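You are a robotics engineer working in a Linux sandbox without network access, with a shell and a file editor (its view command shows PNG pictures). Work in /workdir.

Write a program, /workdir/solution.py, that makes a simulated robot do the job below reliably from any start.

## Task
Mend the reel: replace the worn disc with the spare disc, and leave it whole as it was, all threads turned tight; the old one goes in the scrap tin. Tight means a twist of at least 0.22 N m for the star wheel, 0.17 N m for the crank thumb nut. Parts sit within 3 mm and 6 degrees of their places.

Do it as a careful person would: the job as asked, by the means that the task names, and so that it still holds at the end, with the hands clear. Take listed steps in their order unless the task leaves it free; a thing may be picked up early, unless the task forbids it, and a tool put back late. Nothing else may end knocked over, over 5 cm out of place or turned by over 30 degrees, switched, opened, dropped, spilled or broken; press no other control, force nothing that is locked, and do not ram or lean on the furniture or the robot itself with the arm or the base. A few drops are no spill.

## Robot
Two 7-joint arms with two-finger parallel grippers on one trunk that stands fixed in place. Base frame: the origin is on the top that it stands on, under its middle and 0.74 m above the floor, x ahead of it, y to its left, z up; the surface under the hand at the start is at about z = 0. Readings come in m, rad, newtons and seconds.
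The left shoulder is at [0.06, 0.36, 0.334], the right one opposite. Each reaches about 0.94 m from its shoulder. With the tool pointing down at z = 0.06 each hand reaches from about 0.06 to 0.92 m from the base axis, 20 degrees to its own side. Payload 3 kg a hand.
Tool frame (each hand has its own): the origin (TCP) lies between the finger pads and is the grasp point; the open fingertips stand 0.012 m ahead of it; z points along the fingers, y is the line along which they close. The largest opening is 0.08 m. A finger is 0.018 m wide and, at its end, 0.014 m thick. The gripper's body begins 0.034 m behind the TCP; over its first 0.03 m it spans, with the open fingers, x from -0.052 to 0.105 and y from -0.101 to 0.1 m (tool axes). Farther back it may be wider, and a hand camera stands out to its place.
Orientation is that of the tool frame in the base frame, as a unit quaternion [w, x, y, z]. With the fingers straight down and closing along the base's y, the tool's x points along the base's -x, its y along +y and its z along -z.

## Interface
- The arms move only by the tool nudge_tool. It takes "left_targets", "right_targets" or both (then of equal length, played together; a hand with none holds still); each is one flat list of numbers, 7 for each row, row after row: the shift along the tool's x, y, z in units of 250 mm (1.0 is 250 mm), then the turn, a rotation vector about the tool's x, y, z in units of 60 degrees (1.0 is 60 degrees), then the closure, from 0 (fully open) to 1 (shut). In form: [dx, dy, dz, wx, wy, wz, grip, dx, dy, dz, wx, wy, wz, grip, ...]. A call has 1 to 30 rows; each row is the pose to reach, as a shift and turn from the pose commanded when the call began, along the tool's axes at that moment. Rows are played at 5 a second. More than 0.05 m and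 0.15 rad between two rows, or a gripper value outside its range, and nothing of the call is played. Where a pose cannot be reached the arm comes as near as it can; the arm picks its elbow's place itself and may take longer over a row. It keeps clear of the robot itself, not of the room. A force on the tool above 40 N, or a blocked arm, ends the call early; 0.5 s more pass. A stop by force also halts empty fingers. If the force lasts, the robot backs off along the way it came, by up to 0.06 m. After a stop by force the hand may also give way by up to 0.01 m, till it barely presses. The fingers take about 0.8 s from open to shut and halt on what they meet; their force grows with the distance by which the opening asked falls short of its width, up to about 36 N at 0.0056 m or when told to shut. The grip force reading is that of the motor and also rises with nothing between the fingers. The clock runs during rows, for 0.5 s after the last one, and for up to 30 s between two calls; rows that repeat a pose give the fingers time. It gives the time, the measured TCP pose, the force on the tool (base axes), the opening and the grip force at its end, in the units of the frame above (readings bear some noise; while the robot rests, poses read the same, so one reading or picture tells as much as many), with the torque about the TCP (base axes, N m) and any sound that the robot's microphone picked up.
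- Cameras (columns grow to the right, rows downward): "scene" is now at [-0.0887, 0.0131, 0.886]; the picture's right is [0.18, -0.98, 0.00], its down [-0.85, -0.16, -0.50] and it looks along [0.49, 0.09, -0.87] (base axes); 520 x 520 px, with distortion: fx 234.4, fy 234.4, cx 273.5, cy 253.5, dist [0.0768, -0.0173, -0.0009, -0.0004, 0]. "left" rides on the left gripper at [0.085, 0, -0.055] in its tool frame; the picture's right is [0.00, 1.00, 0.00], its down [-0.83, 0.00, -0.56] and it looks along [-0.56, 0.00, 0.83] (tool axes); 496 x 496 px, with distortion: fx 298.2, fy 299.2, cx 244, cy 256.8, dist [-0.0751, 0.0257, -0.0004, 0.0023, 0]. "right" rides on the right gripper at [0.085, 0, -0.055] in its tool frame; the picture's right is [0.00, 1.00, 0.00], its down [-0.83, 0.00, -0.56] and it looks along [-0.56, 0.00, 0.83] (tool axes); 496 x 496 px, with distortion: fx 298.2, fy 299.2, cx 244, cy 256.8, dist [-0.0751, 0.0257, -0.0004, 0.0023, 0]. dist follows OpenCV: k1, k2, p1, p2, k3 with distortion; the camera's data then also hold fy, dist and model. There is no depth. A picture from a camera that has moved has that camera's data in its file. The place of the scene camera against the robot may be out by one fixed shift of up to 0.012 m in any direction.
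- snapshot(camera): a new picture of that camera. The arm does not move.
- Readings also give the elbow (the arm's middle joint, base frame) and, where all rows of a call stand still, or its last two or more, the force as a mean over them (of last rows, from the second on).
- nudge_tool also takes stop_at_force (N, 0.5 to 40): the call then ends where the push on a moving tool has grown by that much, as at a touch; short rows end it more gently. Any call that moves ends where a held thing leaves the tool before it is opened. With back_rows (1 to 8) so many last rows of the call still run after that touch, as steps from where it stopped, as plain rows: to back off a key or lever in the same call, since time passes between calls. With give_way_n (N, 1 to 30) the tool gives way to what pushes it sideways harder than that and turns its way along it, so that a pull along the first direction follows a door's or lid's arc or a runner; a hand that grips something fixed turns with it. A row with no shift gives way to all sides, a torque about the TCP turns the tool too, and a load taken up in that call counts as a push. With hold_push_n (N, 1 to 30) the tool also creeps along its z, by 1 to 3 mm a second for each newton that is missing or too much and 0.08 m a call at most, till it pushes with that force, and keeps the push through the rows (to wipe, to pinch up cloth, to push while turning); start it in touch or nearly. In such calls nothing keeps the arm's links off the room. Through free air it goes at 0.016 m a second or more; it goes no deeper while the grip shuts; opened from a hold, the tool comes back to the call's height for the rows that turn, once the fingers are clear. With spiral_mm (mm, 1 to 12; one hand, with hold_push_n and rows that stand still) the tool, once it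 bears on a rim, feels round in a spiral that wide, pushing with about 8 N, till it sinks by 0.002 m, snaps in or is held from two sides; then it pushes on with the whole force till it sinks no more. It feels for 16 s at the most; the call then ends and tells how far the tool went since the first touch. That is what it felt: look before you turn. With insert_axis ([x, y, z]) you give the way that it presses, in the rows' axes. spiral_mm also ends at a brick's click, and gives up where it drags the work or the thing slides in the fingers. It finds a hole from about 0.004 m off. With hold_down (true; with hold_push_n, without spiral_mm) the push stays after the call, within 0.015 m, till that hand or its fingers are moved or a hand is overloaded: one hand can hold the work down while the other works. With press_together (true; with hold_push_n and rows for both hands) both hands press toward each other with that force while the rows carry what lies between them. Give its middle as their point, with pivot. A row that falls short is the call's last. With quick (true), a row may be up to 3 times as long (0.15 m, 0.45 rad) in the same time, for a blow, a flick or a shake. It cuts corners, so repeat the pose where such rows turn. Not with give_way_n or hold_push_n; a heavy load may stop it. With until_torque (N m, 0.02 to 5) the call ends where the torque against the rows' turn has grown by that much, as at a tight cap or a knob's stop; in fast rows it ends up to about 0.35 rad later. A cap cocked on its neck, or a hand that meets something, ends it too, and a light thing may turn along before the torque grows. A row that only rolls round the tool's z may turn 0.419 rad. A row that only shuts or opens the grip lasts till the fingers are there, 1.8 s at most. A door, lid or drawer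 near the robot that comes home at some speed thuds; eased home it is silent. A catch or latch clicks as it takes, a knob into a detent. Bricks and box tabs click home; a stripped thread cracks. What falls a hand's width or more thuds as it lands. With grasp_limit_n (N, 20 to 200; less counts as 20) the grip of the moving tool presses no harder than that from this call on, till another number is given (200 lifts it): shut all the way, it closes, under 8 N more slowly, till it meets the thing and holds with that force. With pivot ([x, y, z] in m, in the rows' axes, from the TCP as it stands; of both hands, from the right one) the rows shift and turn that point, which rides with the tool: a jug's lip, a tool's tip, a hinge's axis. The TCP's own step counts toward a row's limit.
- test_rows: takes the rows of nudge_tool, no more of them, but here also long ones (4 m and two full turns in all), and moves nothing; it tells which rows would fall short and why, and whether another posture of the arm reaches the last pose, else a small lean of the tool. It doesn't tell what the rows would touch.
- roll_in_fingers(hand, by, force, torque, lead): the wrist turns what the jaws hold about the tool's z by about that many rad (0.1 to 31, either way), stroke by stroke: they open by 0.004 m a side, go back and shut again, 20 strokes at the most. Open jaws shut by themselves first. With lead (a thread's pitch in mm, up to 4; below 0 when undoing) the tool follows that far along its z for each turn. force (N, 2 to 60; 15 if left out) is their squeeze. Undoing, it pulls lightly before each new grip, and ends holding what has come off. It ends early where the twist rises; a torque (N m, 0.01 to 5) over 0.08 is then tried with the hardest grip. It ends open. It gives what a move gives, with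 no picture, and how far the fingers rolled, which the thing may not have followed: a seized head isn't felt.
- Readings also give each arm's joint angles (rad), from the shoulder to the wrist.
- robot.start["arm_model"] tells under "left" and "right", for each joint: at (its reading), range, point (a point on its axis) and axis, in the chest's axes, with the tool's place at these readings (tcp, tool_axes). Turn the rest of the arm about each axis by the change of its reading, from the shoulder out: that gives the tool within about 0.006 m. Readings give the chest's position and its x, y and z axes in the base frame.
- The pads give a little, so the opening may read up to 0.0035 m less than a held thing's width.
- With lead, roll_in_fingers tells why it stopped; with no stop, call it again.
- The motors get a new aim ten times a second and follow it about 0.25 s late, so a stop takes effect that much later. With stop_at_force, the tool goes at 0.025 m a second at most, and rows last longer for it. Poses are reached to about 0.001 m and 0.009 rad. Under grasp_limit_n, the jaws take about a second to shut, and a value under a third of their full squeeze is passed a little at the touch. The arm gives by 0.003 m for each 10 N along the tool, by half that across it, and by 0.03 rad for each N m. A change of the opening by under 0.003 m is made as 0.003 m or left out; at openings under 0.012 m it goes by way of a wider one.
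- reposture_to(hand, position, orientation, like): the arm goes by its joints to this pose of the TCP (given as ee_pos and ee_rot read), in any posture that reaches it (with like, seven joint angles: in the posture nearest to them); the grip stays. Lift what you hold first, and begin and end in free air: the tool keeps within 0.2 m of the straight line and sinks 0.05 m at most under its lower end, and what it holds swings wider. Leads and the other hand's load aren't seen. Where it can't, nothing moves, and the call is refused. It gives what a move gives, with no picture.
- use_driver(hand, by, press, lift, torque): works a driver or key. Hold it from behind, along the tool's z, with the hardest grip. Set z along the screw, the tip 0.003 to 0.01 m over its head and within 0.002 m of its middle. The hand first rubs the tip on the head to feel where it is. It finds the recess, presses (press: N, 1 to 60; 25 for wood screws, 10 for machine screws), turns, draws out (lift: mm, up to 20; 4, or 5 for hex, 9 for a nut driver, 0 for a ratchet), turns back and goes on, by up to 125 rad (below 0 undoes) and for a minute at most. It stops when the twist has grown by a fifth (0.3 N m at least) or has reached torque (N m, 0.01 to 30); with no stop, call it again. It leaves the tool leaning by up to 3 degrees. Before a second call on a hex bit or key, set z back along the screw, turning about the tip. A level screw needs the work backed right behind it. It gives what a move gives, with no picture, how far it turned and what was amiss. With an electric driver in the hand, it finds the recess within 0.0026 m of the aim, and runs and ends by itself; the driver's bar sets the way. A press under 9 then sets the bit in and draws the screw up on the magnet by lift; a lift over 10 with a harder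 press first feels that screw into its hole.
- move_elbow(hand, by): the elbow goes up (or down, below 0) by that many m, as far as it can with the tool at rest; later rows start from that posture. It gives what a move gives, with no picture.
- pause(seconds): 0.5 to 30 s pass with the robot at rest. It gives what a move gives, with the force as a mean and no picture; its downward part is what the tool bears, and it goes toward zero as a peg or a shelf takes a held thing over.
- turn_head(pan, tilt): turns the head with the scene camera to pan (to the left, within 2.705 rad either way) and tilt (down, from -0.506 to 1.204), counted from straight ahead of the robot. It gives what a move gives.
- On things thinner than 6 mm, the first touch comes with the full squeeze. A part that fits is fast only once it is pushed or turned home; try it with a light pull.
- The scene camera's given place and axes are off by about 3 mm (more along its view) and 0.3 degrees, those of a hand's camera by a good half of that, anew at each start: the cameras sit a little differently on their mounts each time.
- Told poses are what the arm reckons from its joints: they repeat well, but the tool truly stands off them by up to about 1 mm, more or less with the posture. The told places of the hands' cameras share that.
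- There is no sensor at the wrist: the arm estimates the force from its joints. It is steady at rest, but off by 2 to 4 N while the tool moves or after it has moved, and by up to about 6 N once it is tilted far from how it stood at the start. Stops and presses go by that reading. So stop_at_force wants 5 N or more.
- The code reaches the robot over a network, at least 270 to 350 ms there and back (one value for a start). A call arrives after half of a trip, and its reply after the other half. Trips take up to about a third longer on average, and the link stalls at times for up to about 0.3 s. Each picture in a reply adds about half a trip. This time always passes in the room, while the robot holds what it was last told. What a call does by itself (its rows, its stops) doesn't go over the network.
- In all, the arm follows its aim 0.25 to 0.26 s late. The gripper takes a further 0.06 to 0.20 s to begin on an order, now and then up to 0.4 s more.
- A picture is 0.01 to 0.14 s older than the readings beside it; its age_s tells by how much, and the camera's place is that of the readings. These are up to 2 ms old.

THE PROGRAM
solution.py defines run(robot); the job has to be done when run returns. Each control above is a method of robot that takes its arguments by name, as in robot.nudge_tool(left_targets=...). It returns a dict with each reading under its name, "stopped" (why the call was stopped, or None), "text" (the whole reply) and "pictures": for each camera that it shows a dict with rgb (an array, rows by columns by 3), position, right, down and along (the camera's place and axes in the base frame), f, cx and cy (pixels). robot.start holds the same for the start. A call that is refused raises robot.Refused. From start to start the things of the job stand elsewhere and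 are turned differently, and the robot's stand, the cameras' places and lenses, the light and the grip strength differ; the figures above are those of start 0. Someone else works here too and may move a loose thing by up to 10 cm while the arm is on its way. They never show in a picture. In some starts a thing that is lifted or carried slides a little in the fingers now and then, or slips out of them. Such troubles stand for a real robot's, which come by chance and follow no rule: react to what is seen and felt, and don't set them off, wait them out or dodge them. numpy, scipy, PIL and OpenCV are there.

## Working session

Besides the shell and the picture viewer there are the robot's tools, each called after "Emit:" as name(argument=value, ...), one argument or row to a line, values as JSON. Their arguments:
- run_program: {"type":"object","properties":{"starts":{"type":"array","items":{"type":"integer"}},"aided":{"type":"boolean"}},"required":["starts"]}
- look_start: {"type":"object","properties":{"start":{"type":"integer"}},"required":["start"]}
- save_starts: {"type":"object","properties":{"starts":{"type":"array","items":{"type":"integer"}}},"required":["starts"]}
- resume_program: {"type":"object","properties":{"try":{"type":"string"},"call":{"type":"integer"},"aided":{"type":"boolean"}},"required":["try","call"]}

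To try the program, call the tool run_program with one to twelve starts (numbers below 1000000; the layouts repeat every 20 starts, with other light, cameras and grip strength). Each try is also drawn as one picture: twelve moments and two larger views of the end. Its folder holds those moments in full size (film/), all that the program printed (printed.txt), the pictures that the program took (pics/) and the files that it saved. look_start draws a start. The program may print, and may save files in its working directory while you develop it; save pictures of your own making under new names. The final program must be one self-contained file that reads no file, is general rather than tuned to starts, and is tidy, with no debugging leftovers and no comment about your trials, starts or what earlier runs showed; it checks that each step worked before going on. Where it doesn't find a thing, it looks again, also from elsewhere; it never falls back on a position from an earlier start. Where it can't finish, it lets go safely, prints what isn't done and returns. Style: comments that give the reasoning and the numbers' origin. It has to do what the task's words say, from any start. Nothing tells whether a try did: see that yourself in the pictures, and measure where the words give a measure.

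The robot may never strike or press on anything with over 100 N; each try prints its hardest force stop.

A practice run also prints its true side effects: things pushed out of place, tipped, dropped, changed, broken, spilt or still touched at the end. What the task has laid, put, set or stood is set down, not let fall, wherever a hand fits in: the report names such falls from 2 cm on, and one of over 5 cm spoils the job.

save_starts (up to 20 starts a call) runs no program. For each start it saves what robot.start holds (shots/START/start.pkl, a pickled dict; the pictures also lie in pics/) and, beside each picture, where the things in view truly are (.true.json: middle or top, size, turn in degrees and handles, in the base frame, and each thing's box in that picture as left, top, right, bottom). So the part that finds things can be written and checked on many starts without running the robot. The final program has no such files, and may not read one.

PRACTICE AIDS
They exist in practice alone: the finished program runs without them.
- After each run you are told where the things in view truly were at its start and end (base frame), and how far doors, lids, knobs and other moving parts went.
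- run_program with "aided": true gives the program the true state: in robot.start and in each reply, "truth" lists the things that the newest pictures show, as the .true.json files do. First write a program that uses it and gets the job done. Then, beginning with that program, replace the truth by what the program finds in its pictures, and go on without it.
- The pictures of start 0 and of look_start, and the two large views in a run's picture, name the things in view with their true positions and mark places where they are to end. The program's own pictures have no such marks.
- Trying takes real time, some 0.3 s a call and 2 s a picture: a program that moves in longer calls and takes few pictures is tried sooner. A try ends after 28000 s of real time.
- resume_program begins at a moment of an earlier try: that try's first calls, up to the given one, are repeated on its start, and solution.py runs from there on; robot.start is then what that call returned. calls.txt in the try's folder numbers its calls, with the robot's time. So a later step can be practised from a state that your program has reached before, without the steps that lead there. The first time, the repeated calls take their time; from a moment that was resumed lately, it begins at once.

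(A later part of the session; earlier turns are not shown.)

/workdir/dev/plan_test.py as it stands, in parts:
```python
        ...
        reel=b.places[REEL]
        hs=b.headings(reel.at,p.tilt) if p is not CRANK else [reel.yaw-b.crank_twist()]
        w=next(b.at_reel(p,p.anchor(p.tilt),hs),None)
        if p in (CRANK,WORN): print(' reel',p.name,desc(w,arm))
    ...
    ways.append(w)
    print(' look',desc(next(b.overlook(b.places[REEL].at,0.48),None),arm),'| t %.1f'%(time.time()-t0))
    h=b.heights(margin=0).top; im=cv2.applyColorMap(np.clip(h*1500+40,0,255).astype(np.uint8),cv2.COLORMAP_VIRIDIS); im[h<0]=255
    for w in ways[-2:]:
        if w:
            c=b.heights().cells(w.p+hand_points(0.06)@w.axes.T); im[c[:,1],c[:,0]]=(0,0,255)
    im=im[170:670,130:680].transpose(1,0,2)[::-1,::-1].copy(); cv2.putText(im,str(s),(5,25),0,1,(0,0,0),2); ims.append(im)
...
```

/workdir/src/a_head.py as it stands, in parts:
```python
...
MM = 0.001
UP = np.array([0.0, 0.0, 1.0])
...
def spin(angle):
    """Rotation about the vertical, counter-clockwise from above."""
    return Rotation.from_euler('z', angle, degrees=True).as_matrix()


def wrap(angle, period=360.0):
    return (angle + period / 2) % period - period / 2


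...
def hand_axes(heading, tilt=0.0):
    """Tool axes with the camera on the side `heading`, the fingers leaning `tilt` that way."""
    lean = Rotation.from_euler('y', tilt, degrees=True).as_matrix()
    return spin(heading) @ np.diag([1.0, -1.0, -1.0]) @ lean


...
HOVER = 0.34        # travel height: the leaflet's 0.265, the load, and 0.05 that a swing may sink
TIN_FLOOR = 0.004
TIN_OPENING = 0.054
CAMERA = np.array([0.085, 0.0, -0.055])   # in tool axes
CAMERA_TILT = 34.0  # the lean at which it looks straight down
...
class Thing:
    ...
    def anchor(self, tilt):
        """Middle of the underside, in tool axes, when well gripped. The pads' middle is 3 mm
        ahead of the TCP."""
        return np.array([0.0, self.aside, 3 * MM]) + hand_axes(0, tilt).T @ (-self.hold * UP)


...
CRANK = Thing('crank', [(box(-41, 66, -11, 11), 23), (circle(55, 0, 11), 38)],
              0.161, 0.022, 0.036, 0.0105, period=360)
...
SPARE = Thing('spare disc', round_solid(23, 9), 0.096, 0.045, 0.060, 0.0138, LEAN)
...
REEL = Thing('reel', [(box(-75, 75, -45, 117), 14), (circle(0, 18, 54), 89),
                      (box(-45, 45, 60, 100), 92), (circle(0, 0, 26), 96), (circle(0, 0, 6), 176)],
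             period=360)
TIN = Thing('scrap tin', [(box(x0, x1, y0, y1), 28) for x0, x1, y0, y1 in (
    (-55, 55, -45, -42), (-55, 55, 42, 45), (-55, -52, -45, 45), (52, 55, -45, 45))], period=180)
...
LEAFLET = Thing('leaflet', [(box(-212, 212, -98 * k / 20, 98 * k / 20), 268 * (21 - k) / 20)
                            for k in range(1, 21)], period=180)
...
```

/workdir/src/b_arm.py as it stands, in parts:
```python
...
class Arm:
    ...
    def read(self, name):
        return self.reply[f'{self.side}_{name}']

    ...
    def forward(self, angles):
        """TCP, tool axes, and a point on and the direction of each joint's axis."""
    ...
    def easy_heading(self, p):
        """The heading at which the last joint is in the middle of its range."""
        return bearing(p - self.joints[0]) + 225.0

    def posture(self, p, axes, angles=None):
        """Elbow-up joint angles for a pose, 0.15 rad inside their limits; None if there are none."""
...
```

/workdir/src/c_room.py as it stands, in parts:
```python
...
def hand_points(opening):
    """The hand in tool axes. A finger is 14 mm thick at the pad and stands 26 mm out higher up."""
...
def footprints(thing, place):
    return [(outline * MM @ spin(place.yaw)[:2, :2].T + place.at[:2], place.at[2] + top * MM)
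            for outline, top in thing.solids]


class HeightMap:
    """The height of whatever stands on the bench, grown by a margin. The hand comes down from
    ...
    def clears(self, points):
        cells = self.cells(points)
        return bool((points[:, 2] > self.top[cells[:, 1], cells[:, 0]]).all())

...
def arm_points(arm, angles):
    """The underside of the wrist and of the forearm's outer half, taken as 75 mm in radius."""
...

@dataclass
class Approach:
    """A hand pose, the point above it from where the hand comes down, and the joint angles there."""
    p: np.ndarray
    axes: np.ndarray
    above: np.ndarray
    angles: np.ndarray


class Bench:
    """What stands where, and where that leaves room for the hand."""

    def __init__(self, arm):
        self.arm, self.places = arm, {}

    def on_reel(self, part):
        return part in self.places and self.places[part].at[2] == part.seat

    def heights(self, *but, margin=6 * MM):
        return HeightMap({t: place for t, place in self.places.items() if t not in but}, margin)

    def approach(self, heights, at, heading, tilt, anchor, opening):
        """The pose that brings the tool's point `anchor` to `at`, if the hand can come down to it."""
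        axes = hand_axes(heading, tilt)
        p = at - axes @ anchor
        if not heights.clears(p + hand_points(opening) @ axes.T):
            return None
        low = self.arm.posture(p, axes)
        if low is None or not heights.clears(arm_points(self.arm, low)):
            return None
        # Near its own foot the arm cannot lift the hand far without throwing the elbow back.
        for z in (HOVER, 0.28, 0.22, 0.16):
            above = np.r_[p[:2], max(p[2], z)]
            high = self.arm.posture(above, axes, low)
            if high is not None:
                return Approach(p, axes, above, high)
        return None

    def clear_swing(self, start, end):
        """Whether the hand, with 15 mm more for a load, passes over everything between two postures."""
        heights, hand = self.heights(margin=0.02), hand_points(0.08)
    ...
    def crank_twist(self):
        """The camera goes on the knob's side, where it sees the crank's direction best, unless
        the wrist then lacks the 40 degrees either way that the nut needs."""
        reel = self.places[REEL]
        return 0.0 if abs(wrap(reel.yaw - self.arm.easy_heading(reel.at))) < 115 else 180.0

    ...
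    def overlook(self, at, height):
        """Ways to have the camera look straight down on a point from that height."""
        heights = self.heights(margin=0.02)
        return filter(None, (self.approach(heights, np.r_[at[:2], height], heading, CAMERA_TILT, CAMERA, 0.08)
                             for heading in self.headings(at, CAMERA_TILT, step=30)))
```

View /workdir/pics/m.png

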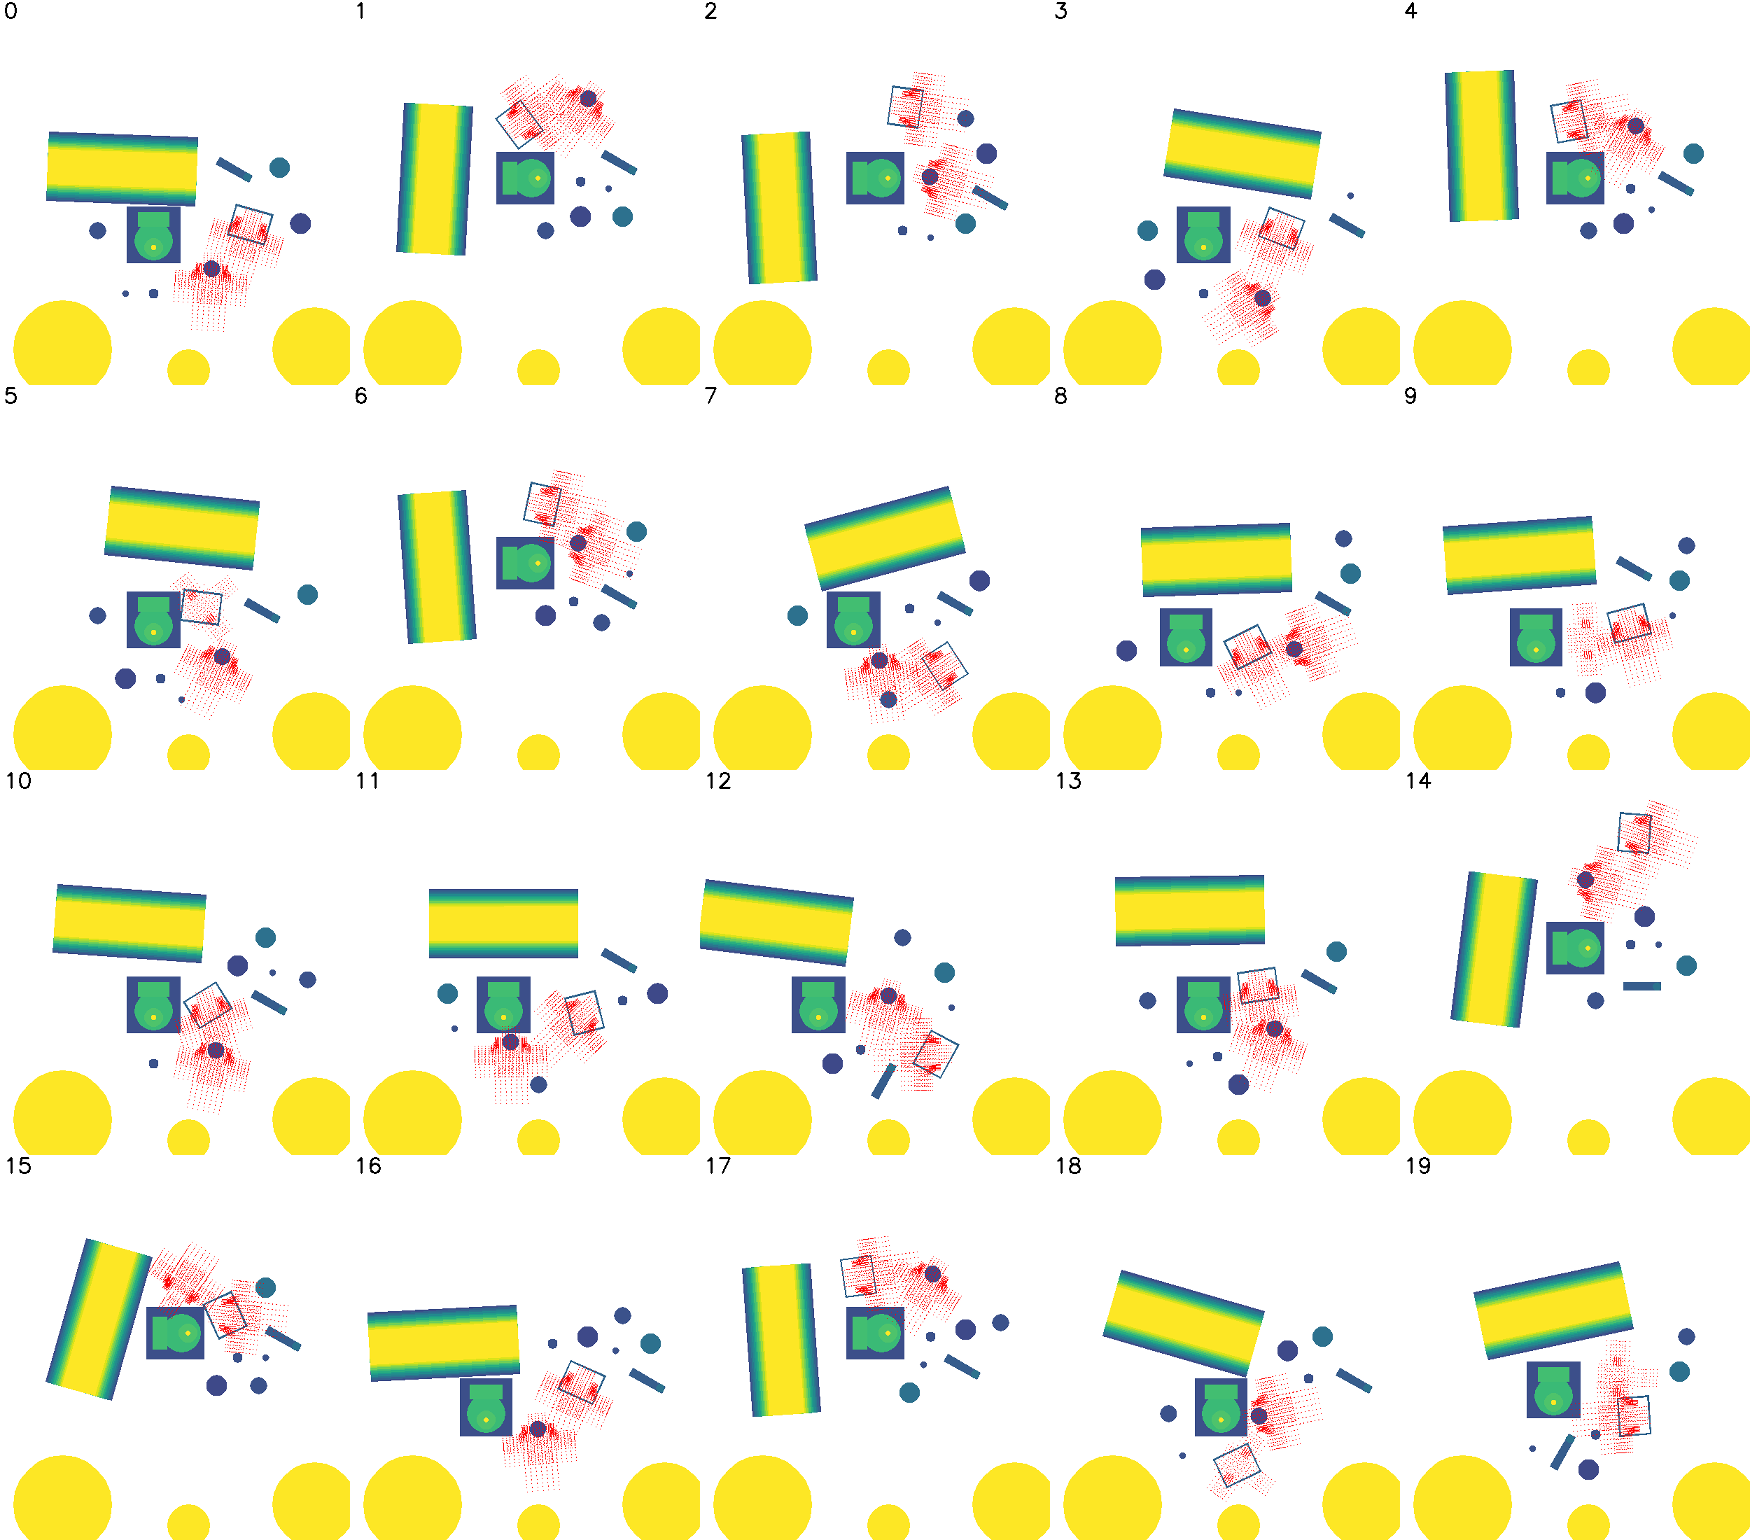

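```bash
cd /workdir; python3 - <<'E'
r=open('src/c_room.py').read()
i=r.index("@dataclass\nclass Approach")
r=r[:i]+'''@dataclass
class Approach:
    """A hand pose, the point above it from where the hand comes down, and the joint angles there."""
    p: np.ndarray
    axes: np.ndarray
    above: np.ndarray
    angles: np.ndarray
    ease: float     # rad to the nearest joint limit, less if the hand cannot start from high up


def easiest(ways):
    return sorted(filter(None, ways), key=lambda way: -way.ease)


class Bench:
    """What stands where, and where that leaves room for the hand."""

    def __init__(self, arm):
        self.arm, self.places = arm, {}

    def on_reel(self, part):
        return part in self.places and self.places[part].at[2] == part.seat

    def heights(self, margin, but=None):
        return HeightMap({t: place for t, place in self.places.items() if t is not but}, margin)

    def approach(self, heights, at, heading, tilt, anchor, opening):
        """The pose that brings the tool's point `anchor` to `at`, if the hand can come down to it."""
        axes = hand_axes(heading, tilt)
        p = at - axes @ anchor
        if not heights.clears(p + hand_points(opening) @ axes.T):
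            return None
        low = self.arm.posture(p, axes)
        if low is None or not heights.clears(arm_points(self.arm, low)):
            return None
        # Near its own foot the arm cannot lift the hand far without throwing the elbow back.
        for z in (HOVER, 0.28, 0.22, 0.16):
            above = np.r_[p[:2], max(p[2], z)]
            high = self.arm.posture(above, axes, low)
            if high is not None:
                play = np.abs(np.array([low, high])[:, :, None] - self.arm.limits).min()
                return Approach(p, axes, above, high, play - (HOVER - z))
        return None

    def clear_swing(self, start, end):
        """Whether the hand, with 15 mm more for a load, passes over everything between two postures."""
        heights, hand = self.heights(0.02), hand_points(0.08)
        poses = (self.arm.forward(angles)[:2] for angles in np.linspace(start, end, 25))
        return all(heights.clears(p + hand @ axes.T - 0.015 * UP) for p, axes in poses)

    def twist(self, part):
        """The crank is held with the camera on the knob's side, where it sees its direction best,
        unless the wrist then lacks the 40 degrees either way that the nut needs."""
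        reel = self.places[REEL]
        if part is CRANK and abs(wrap(reel.yaw - self.arm.easy_heading(reel.at))) > 115:
            return 180.0
        return part.twist

    def at_reel(self, part, anchor, headings):
        """Ways to hold a part at its seat. The grips are laid out to fit the reel and its stack."""
        heights = HeightMap({t: place for t, place in self.places.items() if t is LEAFLET}, 0.02)
        at = self.places[REEL].at + part.seat * UP
        return easiest(self.approach(heights, at, heading, part.tilt, anchor, part.opening)
                       for heading in headings)

    def grips(self, part, tilt):
        """Ways to take a part from the bench, first those that leave a wide berth."""
        place = self.places[part]
        headings = place.yaw - self.twist(part) + np.arange(0, 360, part.period or 10)
        for margin, ease in ((0.016, 0.4), (0.005, 0.0)):
            heights = self.heights(margin, but=part)
            ways = easiest(self.approach(heights, place.at, heading, tilt, part.anchor(tilt), part.opening)
                           for heading in headings)
            yield from (way for way in ways if way.ease > ease)

    def spots(self, heights, radius):
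        """Free spots, the best first: close to other things so as to save room, but away from the
        tin and the spare disc, round which the leaning hand needs some 0.17 m."""
        # The robot stands square on the top, so that reaches as far to the sides as its two feet,
        # and as far ahead as anything stands on it.
        ahead = max(outline[:, 0].max() for thing, place in self.places.items()
                    for outline, _ in footprints(thing, place))
        grid = np.mgrid[0.1:min(ahead, 0.8) - radius:0.02, -0.36:0.29:0.02].reshape(2, -1).T
        room = heights.room(grid)
        cost = room + 0.3 * np.linalg.norm(grid - self.places[REEL].at[:2], axis=1) + 0.2 * grid[:, 1]
        for thing in (TIN, SPARE):
            if thing in self.places and not self.on_reel(thing):
                cost += 4 * np.maximum(0, 0.17 - np.linalg.norm(grid - self.places[thing].at[:2], axis=1))
        return [np.r_[grid[i], 0.0] for i in np.argsort(cost) if room[i] > radius + 0.02]

    def parkings(self, held, retake):
        """Ways to stand the held part on the bench so that a hand leaning `retake` can get it again."""
        part = held.part
        for margin, ease in ((0.016, 0.45), (0.007, 0.2)):
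            heights = self.heights(margin)

            def best(spot, tilt, anchor):
                ways = easiest(self.approach(heights, spot, heading, tilt, anchor, part.opening)
                               for heading in range(0, 360, 20))
                return [way for way in ways[:1] if way.ease > ease]

            for spot in self.spots(heights, 0.06 if part is CRANK else part.width / 2 + 4 * MM):
                if retake == held.tilt or best(spot, retake, part.anchor(retake)):
                    yield from best(spot, held.tilt, held.anchor)

    def into_tin(self, held):
        """Ways to lay the held disc in the tin. The rim may keep a leaning hand a little above the
        floor; the jaws then open by only 4 mm a side, or they would wedge the tin."""
        tin, heights = self.places[TIN], self.heights(4 * MM)
        for gap, ease in ((0, 0.4), (4, 0.4), (8, 0.4), (0, 0), (4, 0), (8, 0), (12, 0)):
            ways = easiest(self.approach(heights, tin.at + spin(heading) @ [ahead, 0, TIN_FLOOR + gap * MM],
                                         heading, held.tilt, held.anchor, TIN_OPENING)
                           for heading in tin.yaw + np.arange(0, 360, 10) for ahead in (0, 10 * MM))
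            yield from (way for way in ways if way.ease > ease)

    def overlooks(self, at, height):
        """Ways to have the camera look straight down on a point from that height."""
        heights = self.heights(0.03)
        return easiest(self.approach(heights, np.r_[at[:2], height], heading, CAMERA_TILT, CAMERA, 0.08)
                       for heading in range(0, 360, 30))
'''
open('src/c_room.py','w').write(r)
t=open('dev/plan_test.py').read()
t=t.replace("hs=b.headings(reel.at,p.tilt) if p is not CRANK else [reel.yaw-b.crank_twist()]","hs=range(0,360,15) if p is not CRANK else [reel.yaw-b.twist(p)]")
t=t.replace("next(b.at_reel(p,p.anchor(p.tilt),hs),None)","next(iter(b.at_reel(p,p.anchor(p.tilt),hs)),None)").replace("next(b.overlook(b.places[REEL].at,0.48),None)","b.overlooks(b.places[REEL].at,0.48)[0]").replace("b.heights(margin=0)","b.heights(0)").replace("b.heights().cells","b.heights(0).cells")
open('dev/plan_test.py','w').write(t)
E
time python3 dev/plan_test.py $(seq 0 19) > /tmp/plan.txt; grep -v "park\|reel" /tmp/plan.txt; grep NONE /tmp/plan.txt | sort | uniq -c; grep park /tmp/plan.txt | awk '{print $(NF-2)}' | sort | uniq -c; grep park /tmp/plan.txt | awk '{print $NF}' | sort -n | head -20 | tr '\n' ' '; grep "reel worn" /tmp/plan.txt | sort | uniq -c
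```

```text
== 0
 tin p [ 0.419 -0.177  0.028] h 164 hover 0.34 margin 0.84
 spare p [ 0.293 -0.066  0.016] h 181 hover 0.34 margin 0.72
 look p [0.332 0.134 0.387] h -60 hover 0.39 margin 1.43 | t 11.7
== 1
 tin p [0.699 0.062 0.028] h 117 hover 0.34 margin 0.50
 spare p [ 0.775 -0.141  0.016] h -16 hover 0.34 margin 0.76
 look p [0.53  0.036 0.387] h -60 hover 0.39 margin 1.44 | t 6.2
== 2
 tin p [ 0.753 -0.05   0.028] h 82 hover 0.34 margin 0.52
 spare p [ 0.555 -0.12   0.016] h 115 hover 0.34 margin 1.03
 look p [0.53  0.036 0.387] h -60 hover 0.39 margin 1.44 | t 7.7
== 3
 tin p [ 0.413 -0.126  0.028] h -21 hover 0.28 margin 0.31
 spare p [ 0.208 -0.067  0.016] h 242 hover 0.34 margin 0.69
 look p [0.332 0.134 0.387] h -60 hover 0.39 margin 1.43 | t 22.8
== 4
 tin p [0.712 0.053 0.028] h 101 hover 0.34 margin 0.59
 spare p [ 0.699 -0.133  0.016] h 270 hover 0.34 margin 0.60
 look p [0.53  0.036 0.387] h -60 hover 0.39 margin 1.44 | t 5.9
== 5
 tin NONE
   tin upright p [ 0.424 -0.036  0.021] h -47 hover 0.34 margin 0.64
   via p [ 0.582 -0.361  0.016] h 160 hover 0.34 margin 0.85
 spare p [ 0.282 -0.094  0.016] h -61 hover 0.28 margin 0.52
 look p [0.332 0.134 0.387] h -60 hover 0.39 margin 1.43 | t 10.1
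== 6
 tin p [ 0.718 -0.013  0.028] h 78 hover 0.34 margin 0.47
 spare p [ 0.608 -0.115  0.016] h 110 hover 0.34 margin 0.95
 look p [0.53  0.036 0.387] h -60 hover 0.39 margin 1.44 | t 5.9
== 7
 tin p [ 0.251 -0.155  0.028] h 133 hover 0.34 margin 0.25
 spare p [0.27  0.027 0.016] h -17 hover 0.34 margin 0.59
 look p [0.332 0.134 0.387] h -60 hover 0.39 margin 1.43 | t 10.0
== 8
 tin p [ 0.317 -0.022  0.028] h 27 hover 0.22 margin 0.28
 spare p [ 0.306 -0.16   0.016] h 155 hover 0.34 margin 0.49
 look p [0.342 0.15  0.387] h 180 hover 0.39 margin 1.21 | t 15.5
== 9
 tin p [ 0.38  -0.115  0.028] h 195 hover 0.34 margin 0.91
 spare NONE
   spare 0 p [0.332 0.005 0.017] h 239 hover 0.34 margin 0.54
   via p [ 0.5   -0.32   0.017] h 160 hover 0.34 margin 0.50
 look p [0.342 0.15  0.387] h 180 hover 0.39 margin 1.21 | t 24.9
== 10
 tin p [ 0.385 -0.055  0.032] h 12 hover 0.28 margin 0.29
 spare p [ 0.257 -0.076  0.016] h -57 hover 0.28 margin 0.52
 look p [0.332 0.134 0.387] h -60 hover 0.39 margin 1.43 | t 10.8
== 11
 tin p [ 0.366 -0.129  0.032] h 254 hover 0.34 margin 0.79
 spare p [0.28  0.08  0.016] h -4 hover 0.34 margin 0.65
 look p [0.332 0.134 0.387] h -60 hover 0.39 margin 1.43 | t 27.2
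== 12
 tin p [ 0.248 -0.133  0.032] h 231 hover 0.34 margin 0.56
 spare p [ 0.416 -0.001  0.016] h 151 hover 0.34 margin 1.02
 look p [0.392 0.2   0.387] h 180 hover 0.39 margin 1.00 | t 19.0
== 13
 tin p [ 0.451 -0.055  0.028] h 8 hover 0.34 margin 0.44
 spare p [ 0.319 -0.101  0.016] h -54 hover 0.28 margin 0.49
 look p [0.332 0.134 0.387] h -60 hover 0.39 margin 1.43 | t 12.7
== 14
 tin p [ 0.878 -0.133  0.032] h 66 hover 0.34 margin 0.26
 spare p [0.745 0.007 0.016] h 91 hover 0.34 margin 0.54
 look p [0.53  0.036 0.387] h -60 hover 0.39 margin 1.44 | t 6.4
== 15
 tin p [ 0.602 -0.106  0.028] h 114 hover 0.34 margin 0.97
 spare NONE
   spare 0 NONE
   spare 30 p [0.668 0.028 0.016] h 147 hover 0.34 margin 0.53
   via p [ 0.721 -0.161  0.016] h 120 hover 0.34 margin 0.73
 look p [0.53  0.036 0.387] h -60 hover 0.39 margin 1.44 | t 6.1
== 16
 tin p [ 0.411 -0.124  0.028] h 156 hover 0.34 margin 0.83
 spare p [0.278 0.001 0.016] h 140 hover 0.34 margin 0.56
 look p [0.342 0.15  0.387] h 180 hover 0.39 margin 1.21 | t 22.2
== 17
 tin p [0.712 0.084 0.028] h 98 hover 0.34 margin 0.52
 spare p [ 0.717 -0.125  0.016] h -16 hover 0.34 margin 0.87
 look p [0.53  0.036 0.387] h -60 hover 0.39 margin 1.44 | t 6.1
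== 18
 tin NONE
   tin upright p [0.172 0.004 0.021] h 65 hover 0.16 margin 0.25
   via p [ 0.561 -0.162  0.016] h 120 hover 0.34 margin 1.02
 spare p [ 0.314 -0.06   0.016] h 107 hover 0.28 margin 0.24
 look p [0.302 0.09  0.387] h 270 hover 0.39 margin 1.27 | t 24.2
== 19
 tin p [ 0.313 -0.128  0.028] h -86 hover 0.34 margin 0.60
 spare NONE
   spare 0 p [ 0.425 -0.081  0.017] h -12 hover 0.34 margin 0.55
   via p [ 0.48  -0.28   0.017] h -40 hover 0.34 margin 0.45
 look p [0.332 0.134 0.387] h -60 hover 0.39 margin 1.43 | t 21.3
      1    spare 0 NONE
      3  spare NONE
      2  tin NONE
      1 0.28
    119 0.34
0.45 0.46 0.46 0.47 0.47 0.48 0.48 0.48 0.49 0.49 0.49 0.49 0.50 0.50 0.50 0.51 0.51 0.51 0.51 0.51       1  reel worn disc p [0.303 0.052 0.112] h 255 hover 0.34 margin 1.15
      2  reel worn disc p [0.304 0.149 0.112] h 165 hover 0.34 margin 1.12
      1  reel worn disc p [0.304 0.15  0.112] h 180 hover 0.34 margin 1.09
      1  reel worn disc p [0.35  0.2   0.112] h 0 hover 0.34 margin 1.06
      8  reel worn disc p [0.351 0.102 0.112] h -60 hover 0.34 margin 1.13
      7  reel worn disc p [0.549 0.003 0.112] h -45 hover 0.34 margin 1.12
real	4m37.795s
user	4m37.421s
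sys	0m0.158s
```

View /workdir/pics/m.png

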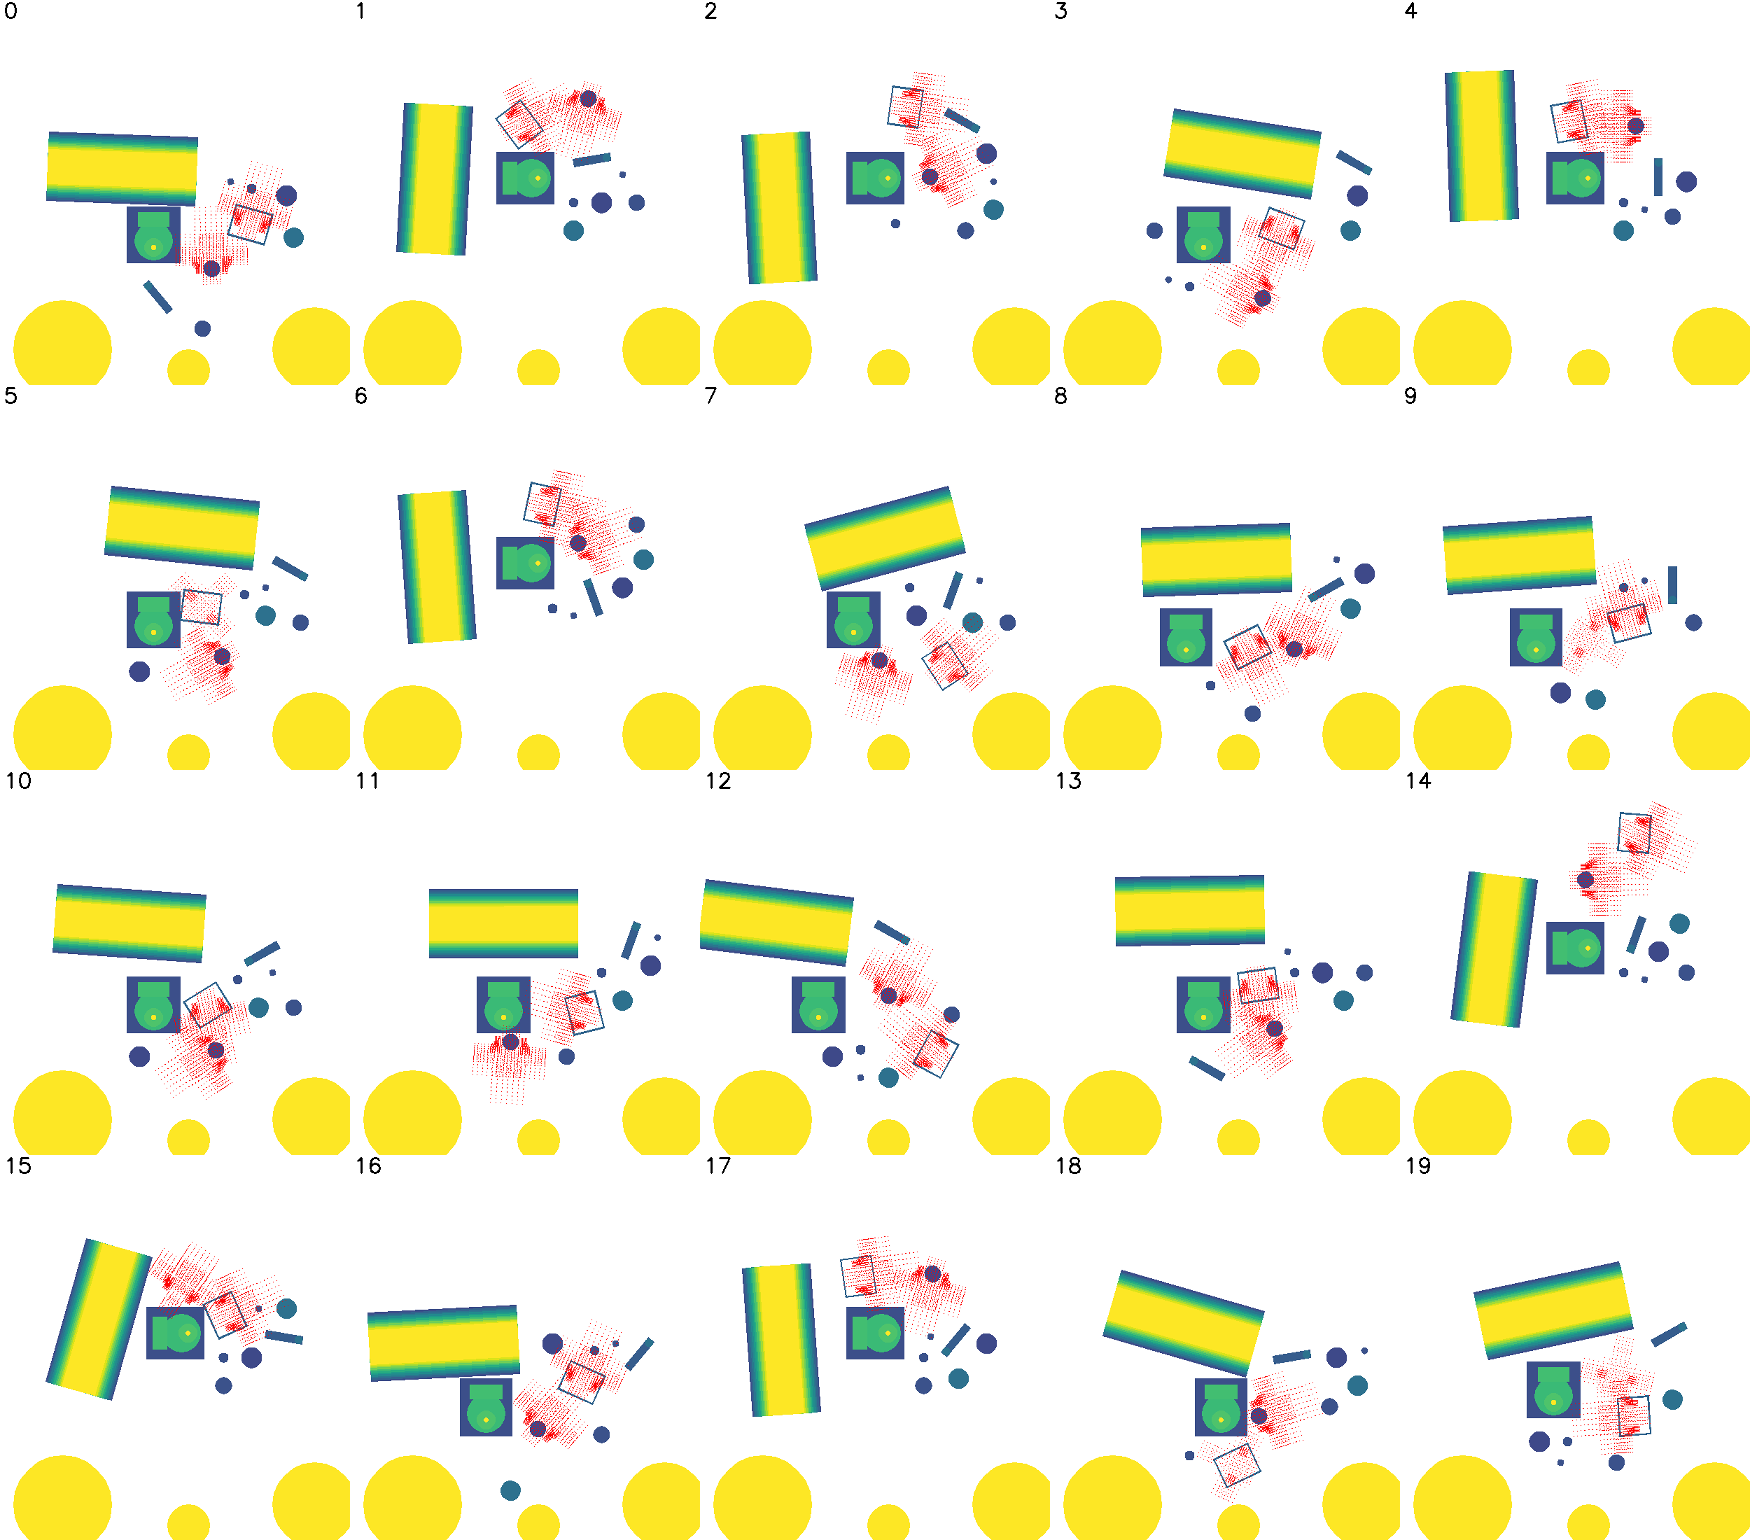

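```bash
cd /workdir; cat dev/e17.py; cut -c1-150 runs/020_start0/printed.txt | awk 'NR<=95' | sed -e 's/p [0-9. -]* e [0-9. -]* yaw/yaw/' | grep -v "^ *$" | head -95
```

```text
def nut(robot):
    T = {t['name']: t for t in robot.snapshot(camera='right')['truth']}
    n = T.get('crank thumb nut', {}); print('        nut', n.get('yaw'), n.get('foot_top_z'), 'crank', T.get('reel crank', {}).get('yaw'))
def run(robot):
    A = Arm(robot, 'right'); A.grip = 1
    c = A.p * [1,1,0]; z = A.p[2]
    def regrip(y):
        A.goto(grip=G(0.033)); A.goto(R=down(D(y)), rstep=0.4, hold=1); A.goto(grip=1); A.show('regrip')
    def steps(n, d, every=4):
        for i in range(n):
            A.goto(R=Rot.from_euler('z', D(d)).as_matrix() @ A.R, hold=1); A.show('step')
            if i % every == every - 1: nut(robot)
            if 'crack' in A.last['text']: print(A.last['text'][-300:]); return
    regrip(126); steps(4, -3)
    regrip(115)
    A.last = robot.roll_in_fingers(hand='right', by=0.7, torque=0.25, lead=1.25); A.sync(); A.grip = G(A.g('opening')); A.show('rolled'); print(A.last['text'][-400:], [(k, v) for k, v in A.last.items() if k not in robot.start]); nut(robot)
    regrip(90); steps(16, 1.5)
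    regrip(126); steps(24, -3, 2)
    regrip(126); steps(24, -3, 2)
regrip t538 yaw 126.0 dy -0.0 F -1.1 -0.9 0.0 Tz -0.13 w 24.1 ff 35.8  
step t539 yaw 123.6 dy 0.6 F -0.4 1.9 -0.3 Tz -0.06 w 24.1 ff 36.1  
step t540 yaw 120.4 dy 0.4 F 0.0 -0.5 -1.0 Tz 0.1 w 24.1 ff 35.7  
step t542 yaw 117.7 dy 0.7 F -0.1 1.4 -0.9 Tz 0.1 w 24.1 ff 36.8  
step t543 yaw 115.0 dy 1.0 F -0.4 1.5 -0.2 Tz 0.25 w 24.1 ff 35.9  
        nut 19.0 [0.169, 0.185] crank -90.0
regrip t548 yaw 115.3 dy 0.3 F -0.5 0.2 1.5 Tz -0.11 w 24.1 ff 35.4  
rolled t563 yaw 77.0 dy 0.0 F -0.4 0.1 0.5 Tz -0.06 w 38.1 ff 0.0  to the torque asked for 
-0.15, -0.06]
right_opening: 0.0381
right_finger_force: 0.0
right_joint angles: [0.948, 0.202, 0.058, 2.227, -0.019, 0.712, -0.325]
right_elbow: [0.1401, -0.2401, 0.6269]
chest position: [0.0001, -0.0001, 0.334]
chest axes: [[1.0, 0.0, 0.0], [0.0, 1.0, 0.0], [0.0, 0.0, 1.0]]
head pan, tilt: [0.182, 1.049]
fingers rolled: 0.541
strokes: 2
stopped: the twist at the wrist rose to the torque asked for [('left_mean force', [0.74, -1.85, -0.5]), ('right_mean force', [-0.4, 0.18, 0.51]), ('fi
        nut 19.0 [0.169, 0.185] crank -90.0
regrip t568 yaw 90.1 dy 0.1 F -1.3 1.8 1.3 Tz -0.3 w 23.7 ff 35.9  
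step t569 yaw 91.1 dy -0.4 F -1.4 2.0 -0.1 Tz -0.51 w 23.7 ff 36.2  
step t570 yaw 92.4 dy -0.6 F -0.2 -0.2 -0.2 Tz -0.33 w 23.7 ff 35.2  
step t572 yaw 94.0 dy -0.5 F -0.6 1.0 -0.2 Tz -0.28 w 23.7 ff 35.8  
step t573 yaw 95.8 dy -0.2 F 0.3 0.4 0.6 Tz -0.37 w 23.7 ff 35.8  
        nut 24.0 [0.169, 0.185] crank -90.0
step t575 yaw 97.3 dy -0.2 F -0.6 1.0 0.2 Tz -0.34 w 23.7 ff 36.4  
step t576 yaw 99.1 dy 0.1 F -1.3 0.6 0.9 Tz -0.11 w 23.7 ff 35.7  
step t578 yaw 100.6 dy 0.1 F 0.5 1.6 -0.3 Tz -0.3 w 23.7 ff 36.1  
step t579 yaw 102.1 dy 0.1 F -0.9 0.6 -0.1 Tz -0.23 w 23.7 ff 36.6  
        nut 30.0 [0.169, 0.185] crank -90.0
step t580 yaw 103.6 dy 0.1 F -0.3 0.5 -1.1 Tz -0.15 w 23.7 ff 35.7  
step t582 yaw 105.1 dy 0.1 F 0.6 0.4 0.1 Tz -0.11 w 23.7 ff 36.3  
step t583 yaw 106.4 dy -0.1 F 0.6 0.3 0.1 Tz -0.06 w 23.7 ff 35.8  
step t584 yaw 108.2 dy 0.2 F -0.2 -0.7 -0.7 Tz -0.09 w 23.7 ff 36.4  
        nut 36.0 [0.169, 0.185] crank -90.0
step t586 yaw 109.7 dy 0.2 F -0.8 0.7 1.3 Tz -0.07 w 23.7 ff 35.8  
step t588 yaw 111.0 dy 0.0 F -0.5 0.7 0.4 Tz -0.17 w 23.7 ff 36.0  
step t589 yaw 112.4 dy -0.1 F -1.1 -0.1 -0.8 Tz -0.1 w 23.7 ff 36.2  
step t590 yaw 114.0 dy -0.0 F -1.7 -0.8 -0.6 Tz -0.1 w 23.7 ff 36.3  
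        nut 42.0 [0.169, 0.185] crank -90.0
regrip t595 yaw 126.3 dy 0.3 F -0.4 0.4 0.7 Tz -0.08 w 24.1 ff 35.8  
step t596 yaw 123.4 dy 0.4 F 0.0 1.4 -0.5 Tz -0.11 w 24.1 ff 35.9  
step t597 yaw 120.3 dy 0.3 F 0.2 0.9 -0.9 Tz -0.07 w 24.1 ff 36.0  
        nut 36.0 [0.169, 0.185] crank -90.0
step t599 yaw 117.3 dy 0.3 F -0.6 -0.1 0.0 Tz 0.12 w 24.1 ff 36.0  
step t600 yaw 114.3 dy 0.3 F 0.3 0.2 0.5 Tz 0.12 w 24.1 ff 35.5  
        nut 30.0 [0.169, 0.185] crank -90.0
step t602 yaw 111.6 dy 0.6 F -0.4 -0.5 1.4 Tz 0.07 w 24.1 ff 35.8  
step t604 yaw 108.4 dy 0.4 F 0.6 -0.1 -0.8 Tz 0.07 w 24.1 ff 36.4  
        nut 26.0 [0.169, 0.185] crank -90.0
step t606 yaw 105.5 dy 0.5 F 0.7 0.6 -0.1 Tz 0.04 w 24.1 ff 36.6  
step t607 yaw 102.5 dy 0.5 F -0.3 0.0 0.1 Tz 0.12 w 23.7 ff 36.2  
        nut 25.0 [0.169, 0.185] crank -90.0
step t609 yaw 99.5 dy 0.5 F 1.4 -1.4 0.1 Tz 0.26 w 23.7 ff 35.8  
step t610 yaw 96.6 dy 0.6 F 1.6 0.8 0.0 Tz 0.13 w 23.7 ff 36.2  
        nut 24.0 [0.169, 0.185] crank -90.0
step t612 yaw 93.6 dy 0.6 F 0.8 -0.1 0.5 Tz 0.07 w 23.7 ff 35.9  
step t613 yaw 90.5 dy 0.5 F -0.1 -0.4 -1.1 Tz 0.18 w 23.3 ff 35.7  
        nut 21.0 [0.169, 0.185] crank -90.0
step t615 yaw 87.7 dy 0.7 F 0.5 0.5 -1.1 Tz 0.15 w 23.3 ff 35.6  
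step t616 yaw 84.8 dy 0.8 F 2.4 0.9 0.3 Tz 0.26 w 23.3 ff 35.9  
        nut 16.0 [0.169, 0.185] crank -90.0
step t618 yaw 81.7 dy 0.7 F 1.4 0.9 -0.2 Tz 0.25 w 23.7 ff 36.0  
step t620 yaw 78.7 dy 0.7 F 0.9 -0.2 -0.5 Tz 0.3 w 23.7 ff 35.7  
        nut 16.0 [0.169, 0.185] crank -90.0
step t621 yaw 75.8 dy 0.8 F -0.7 0.8 0.5 Tz 0.17 w 23.7 ff 35.9  
step t623 yaw 72.9 dy 0.9 F -0.2 -1.4 0.7 Tz 0.34 w 23.7 ff 36.3  
        nut 16.0 [0.169, 0.185] crank -90.0
step t624 yaw 69.8 dy 0.8 F -1.2 -0.2 -0.7 Tz 0.4 w 24.1 ff 36.2  
step t626 yaw 66.7 dy 0.7 F 0.0 -1.4 -0.3 Tz 0.41 w 24.1 ff 35.8  
        nut 15.0 [0.169, 0.185] crank -90.0
step t628 yaw 63.5 dy 0.5 F 0.1 0.0 0.3 Tz 0.29 w 24.1 ff 36.1  
step t629 yaw 60.8 dy 0.8 F 0.4 -0.7 -1.1 Tz 0.15 w 24.1 ff 36.0  
        nut 15.0 [0.169, 0.185] crank -90.0
step t631 yaw 57.5 dy 0.5 F 0.1 0.7 0.0 Tz 0.1 w 24.1 ff 35.8  
step t632 yaw 54.4 dy 0.4 F -1.6 -0.7 1.3 Tz 0.18 w 24.1 ff 36.5  
        nut 15.0 [0.169, 0.185] crank -90.0
regrip t638 yaw 126.1 dy 0.1 F -2.0 1.2 1.2 Tz 0.01 w 23.3 ff 36.0  
step t639 yaw 124.2 dy 1.2 F 1.4 0.4 2.1 Tz 0.35 w 23.7 ff 36.5  
step t640 yaw 120.8 dy 0.8 F -0.2 0.7 0.7 Tz 0.33 w 23.7 ff 35.6  
        nut 12.0 [0.169, 0.185] crank -90.0
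step t642 yaw 117.6 dy 0.6 F -0.6 0.6 1.5 Tz 0.23 w 23.7 ff 35.5  
step t644 yaw 114.7 dy 0.7 F 1.4 1.3 -0.2 Tz 0.16 w 23.7 ff 36.2  
        nut 12.0 [0.169, 0.185] crank -90.0
step t646 yaw 111.8 dy 0.8 F 1.1 3.3 0.9 Tz 0.19 w 24.1 ff 36.6  
step t647 yaw 108.8 dy 0.8 F -0.1 2.6 -0.2 Tz 0.18 w 24.1 ff 36.0  
        nut 11.0 [0.169, 0.185] crank -90.0
step t649 yaw 105.7 dy 0.7 F -0.3 -0.7 -1.0 Tz 0.23 w 24.1 ff 35.8  
step t650 yaw 102.8 dy 0.8 F -1.0 0.9 0.5 Tz 0.17 w 24.1 ff 36.3  
        nut 11.0 [0.169, 0.185] crank -90.0
step t652 yaw 99.5 dy 0.5 F -0.4 0.6 -0.1 Tz 0.16 w 24.1 ff 36.0  
step t654 yaw 96.6 dy 0.6 F 0.3 2.4 -0.4 Tz 0.13 w 24.1 ff 36.4  
        nut 11.0 [0.169, 0.185] crank -91.0
step t655 yaw 93.6 dy 0.6 F 0.2 0.8 0.3 Tz 0.0 w 24.1 ff 36.0  
```

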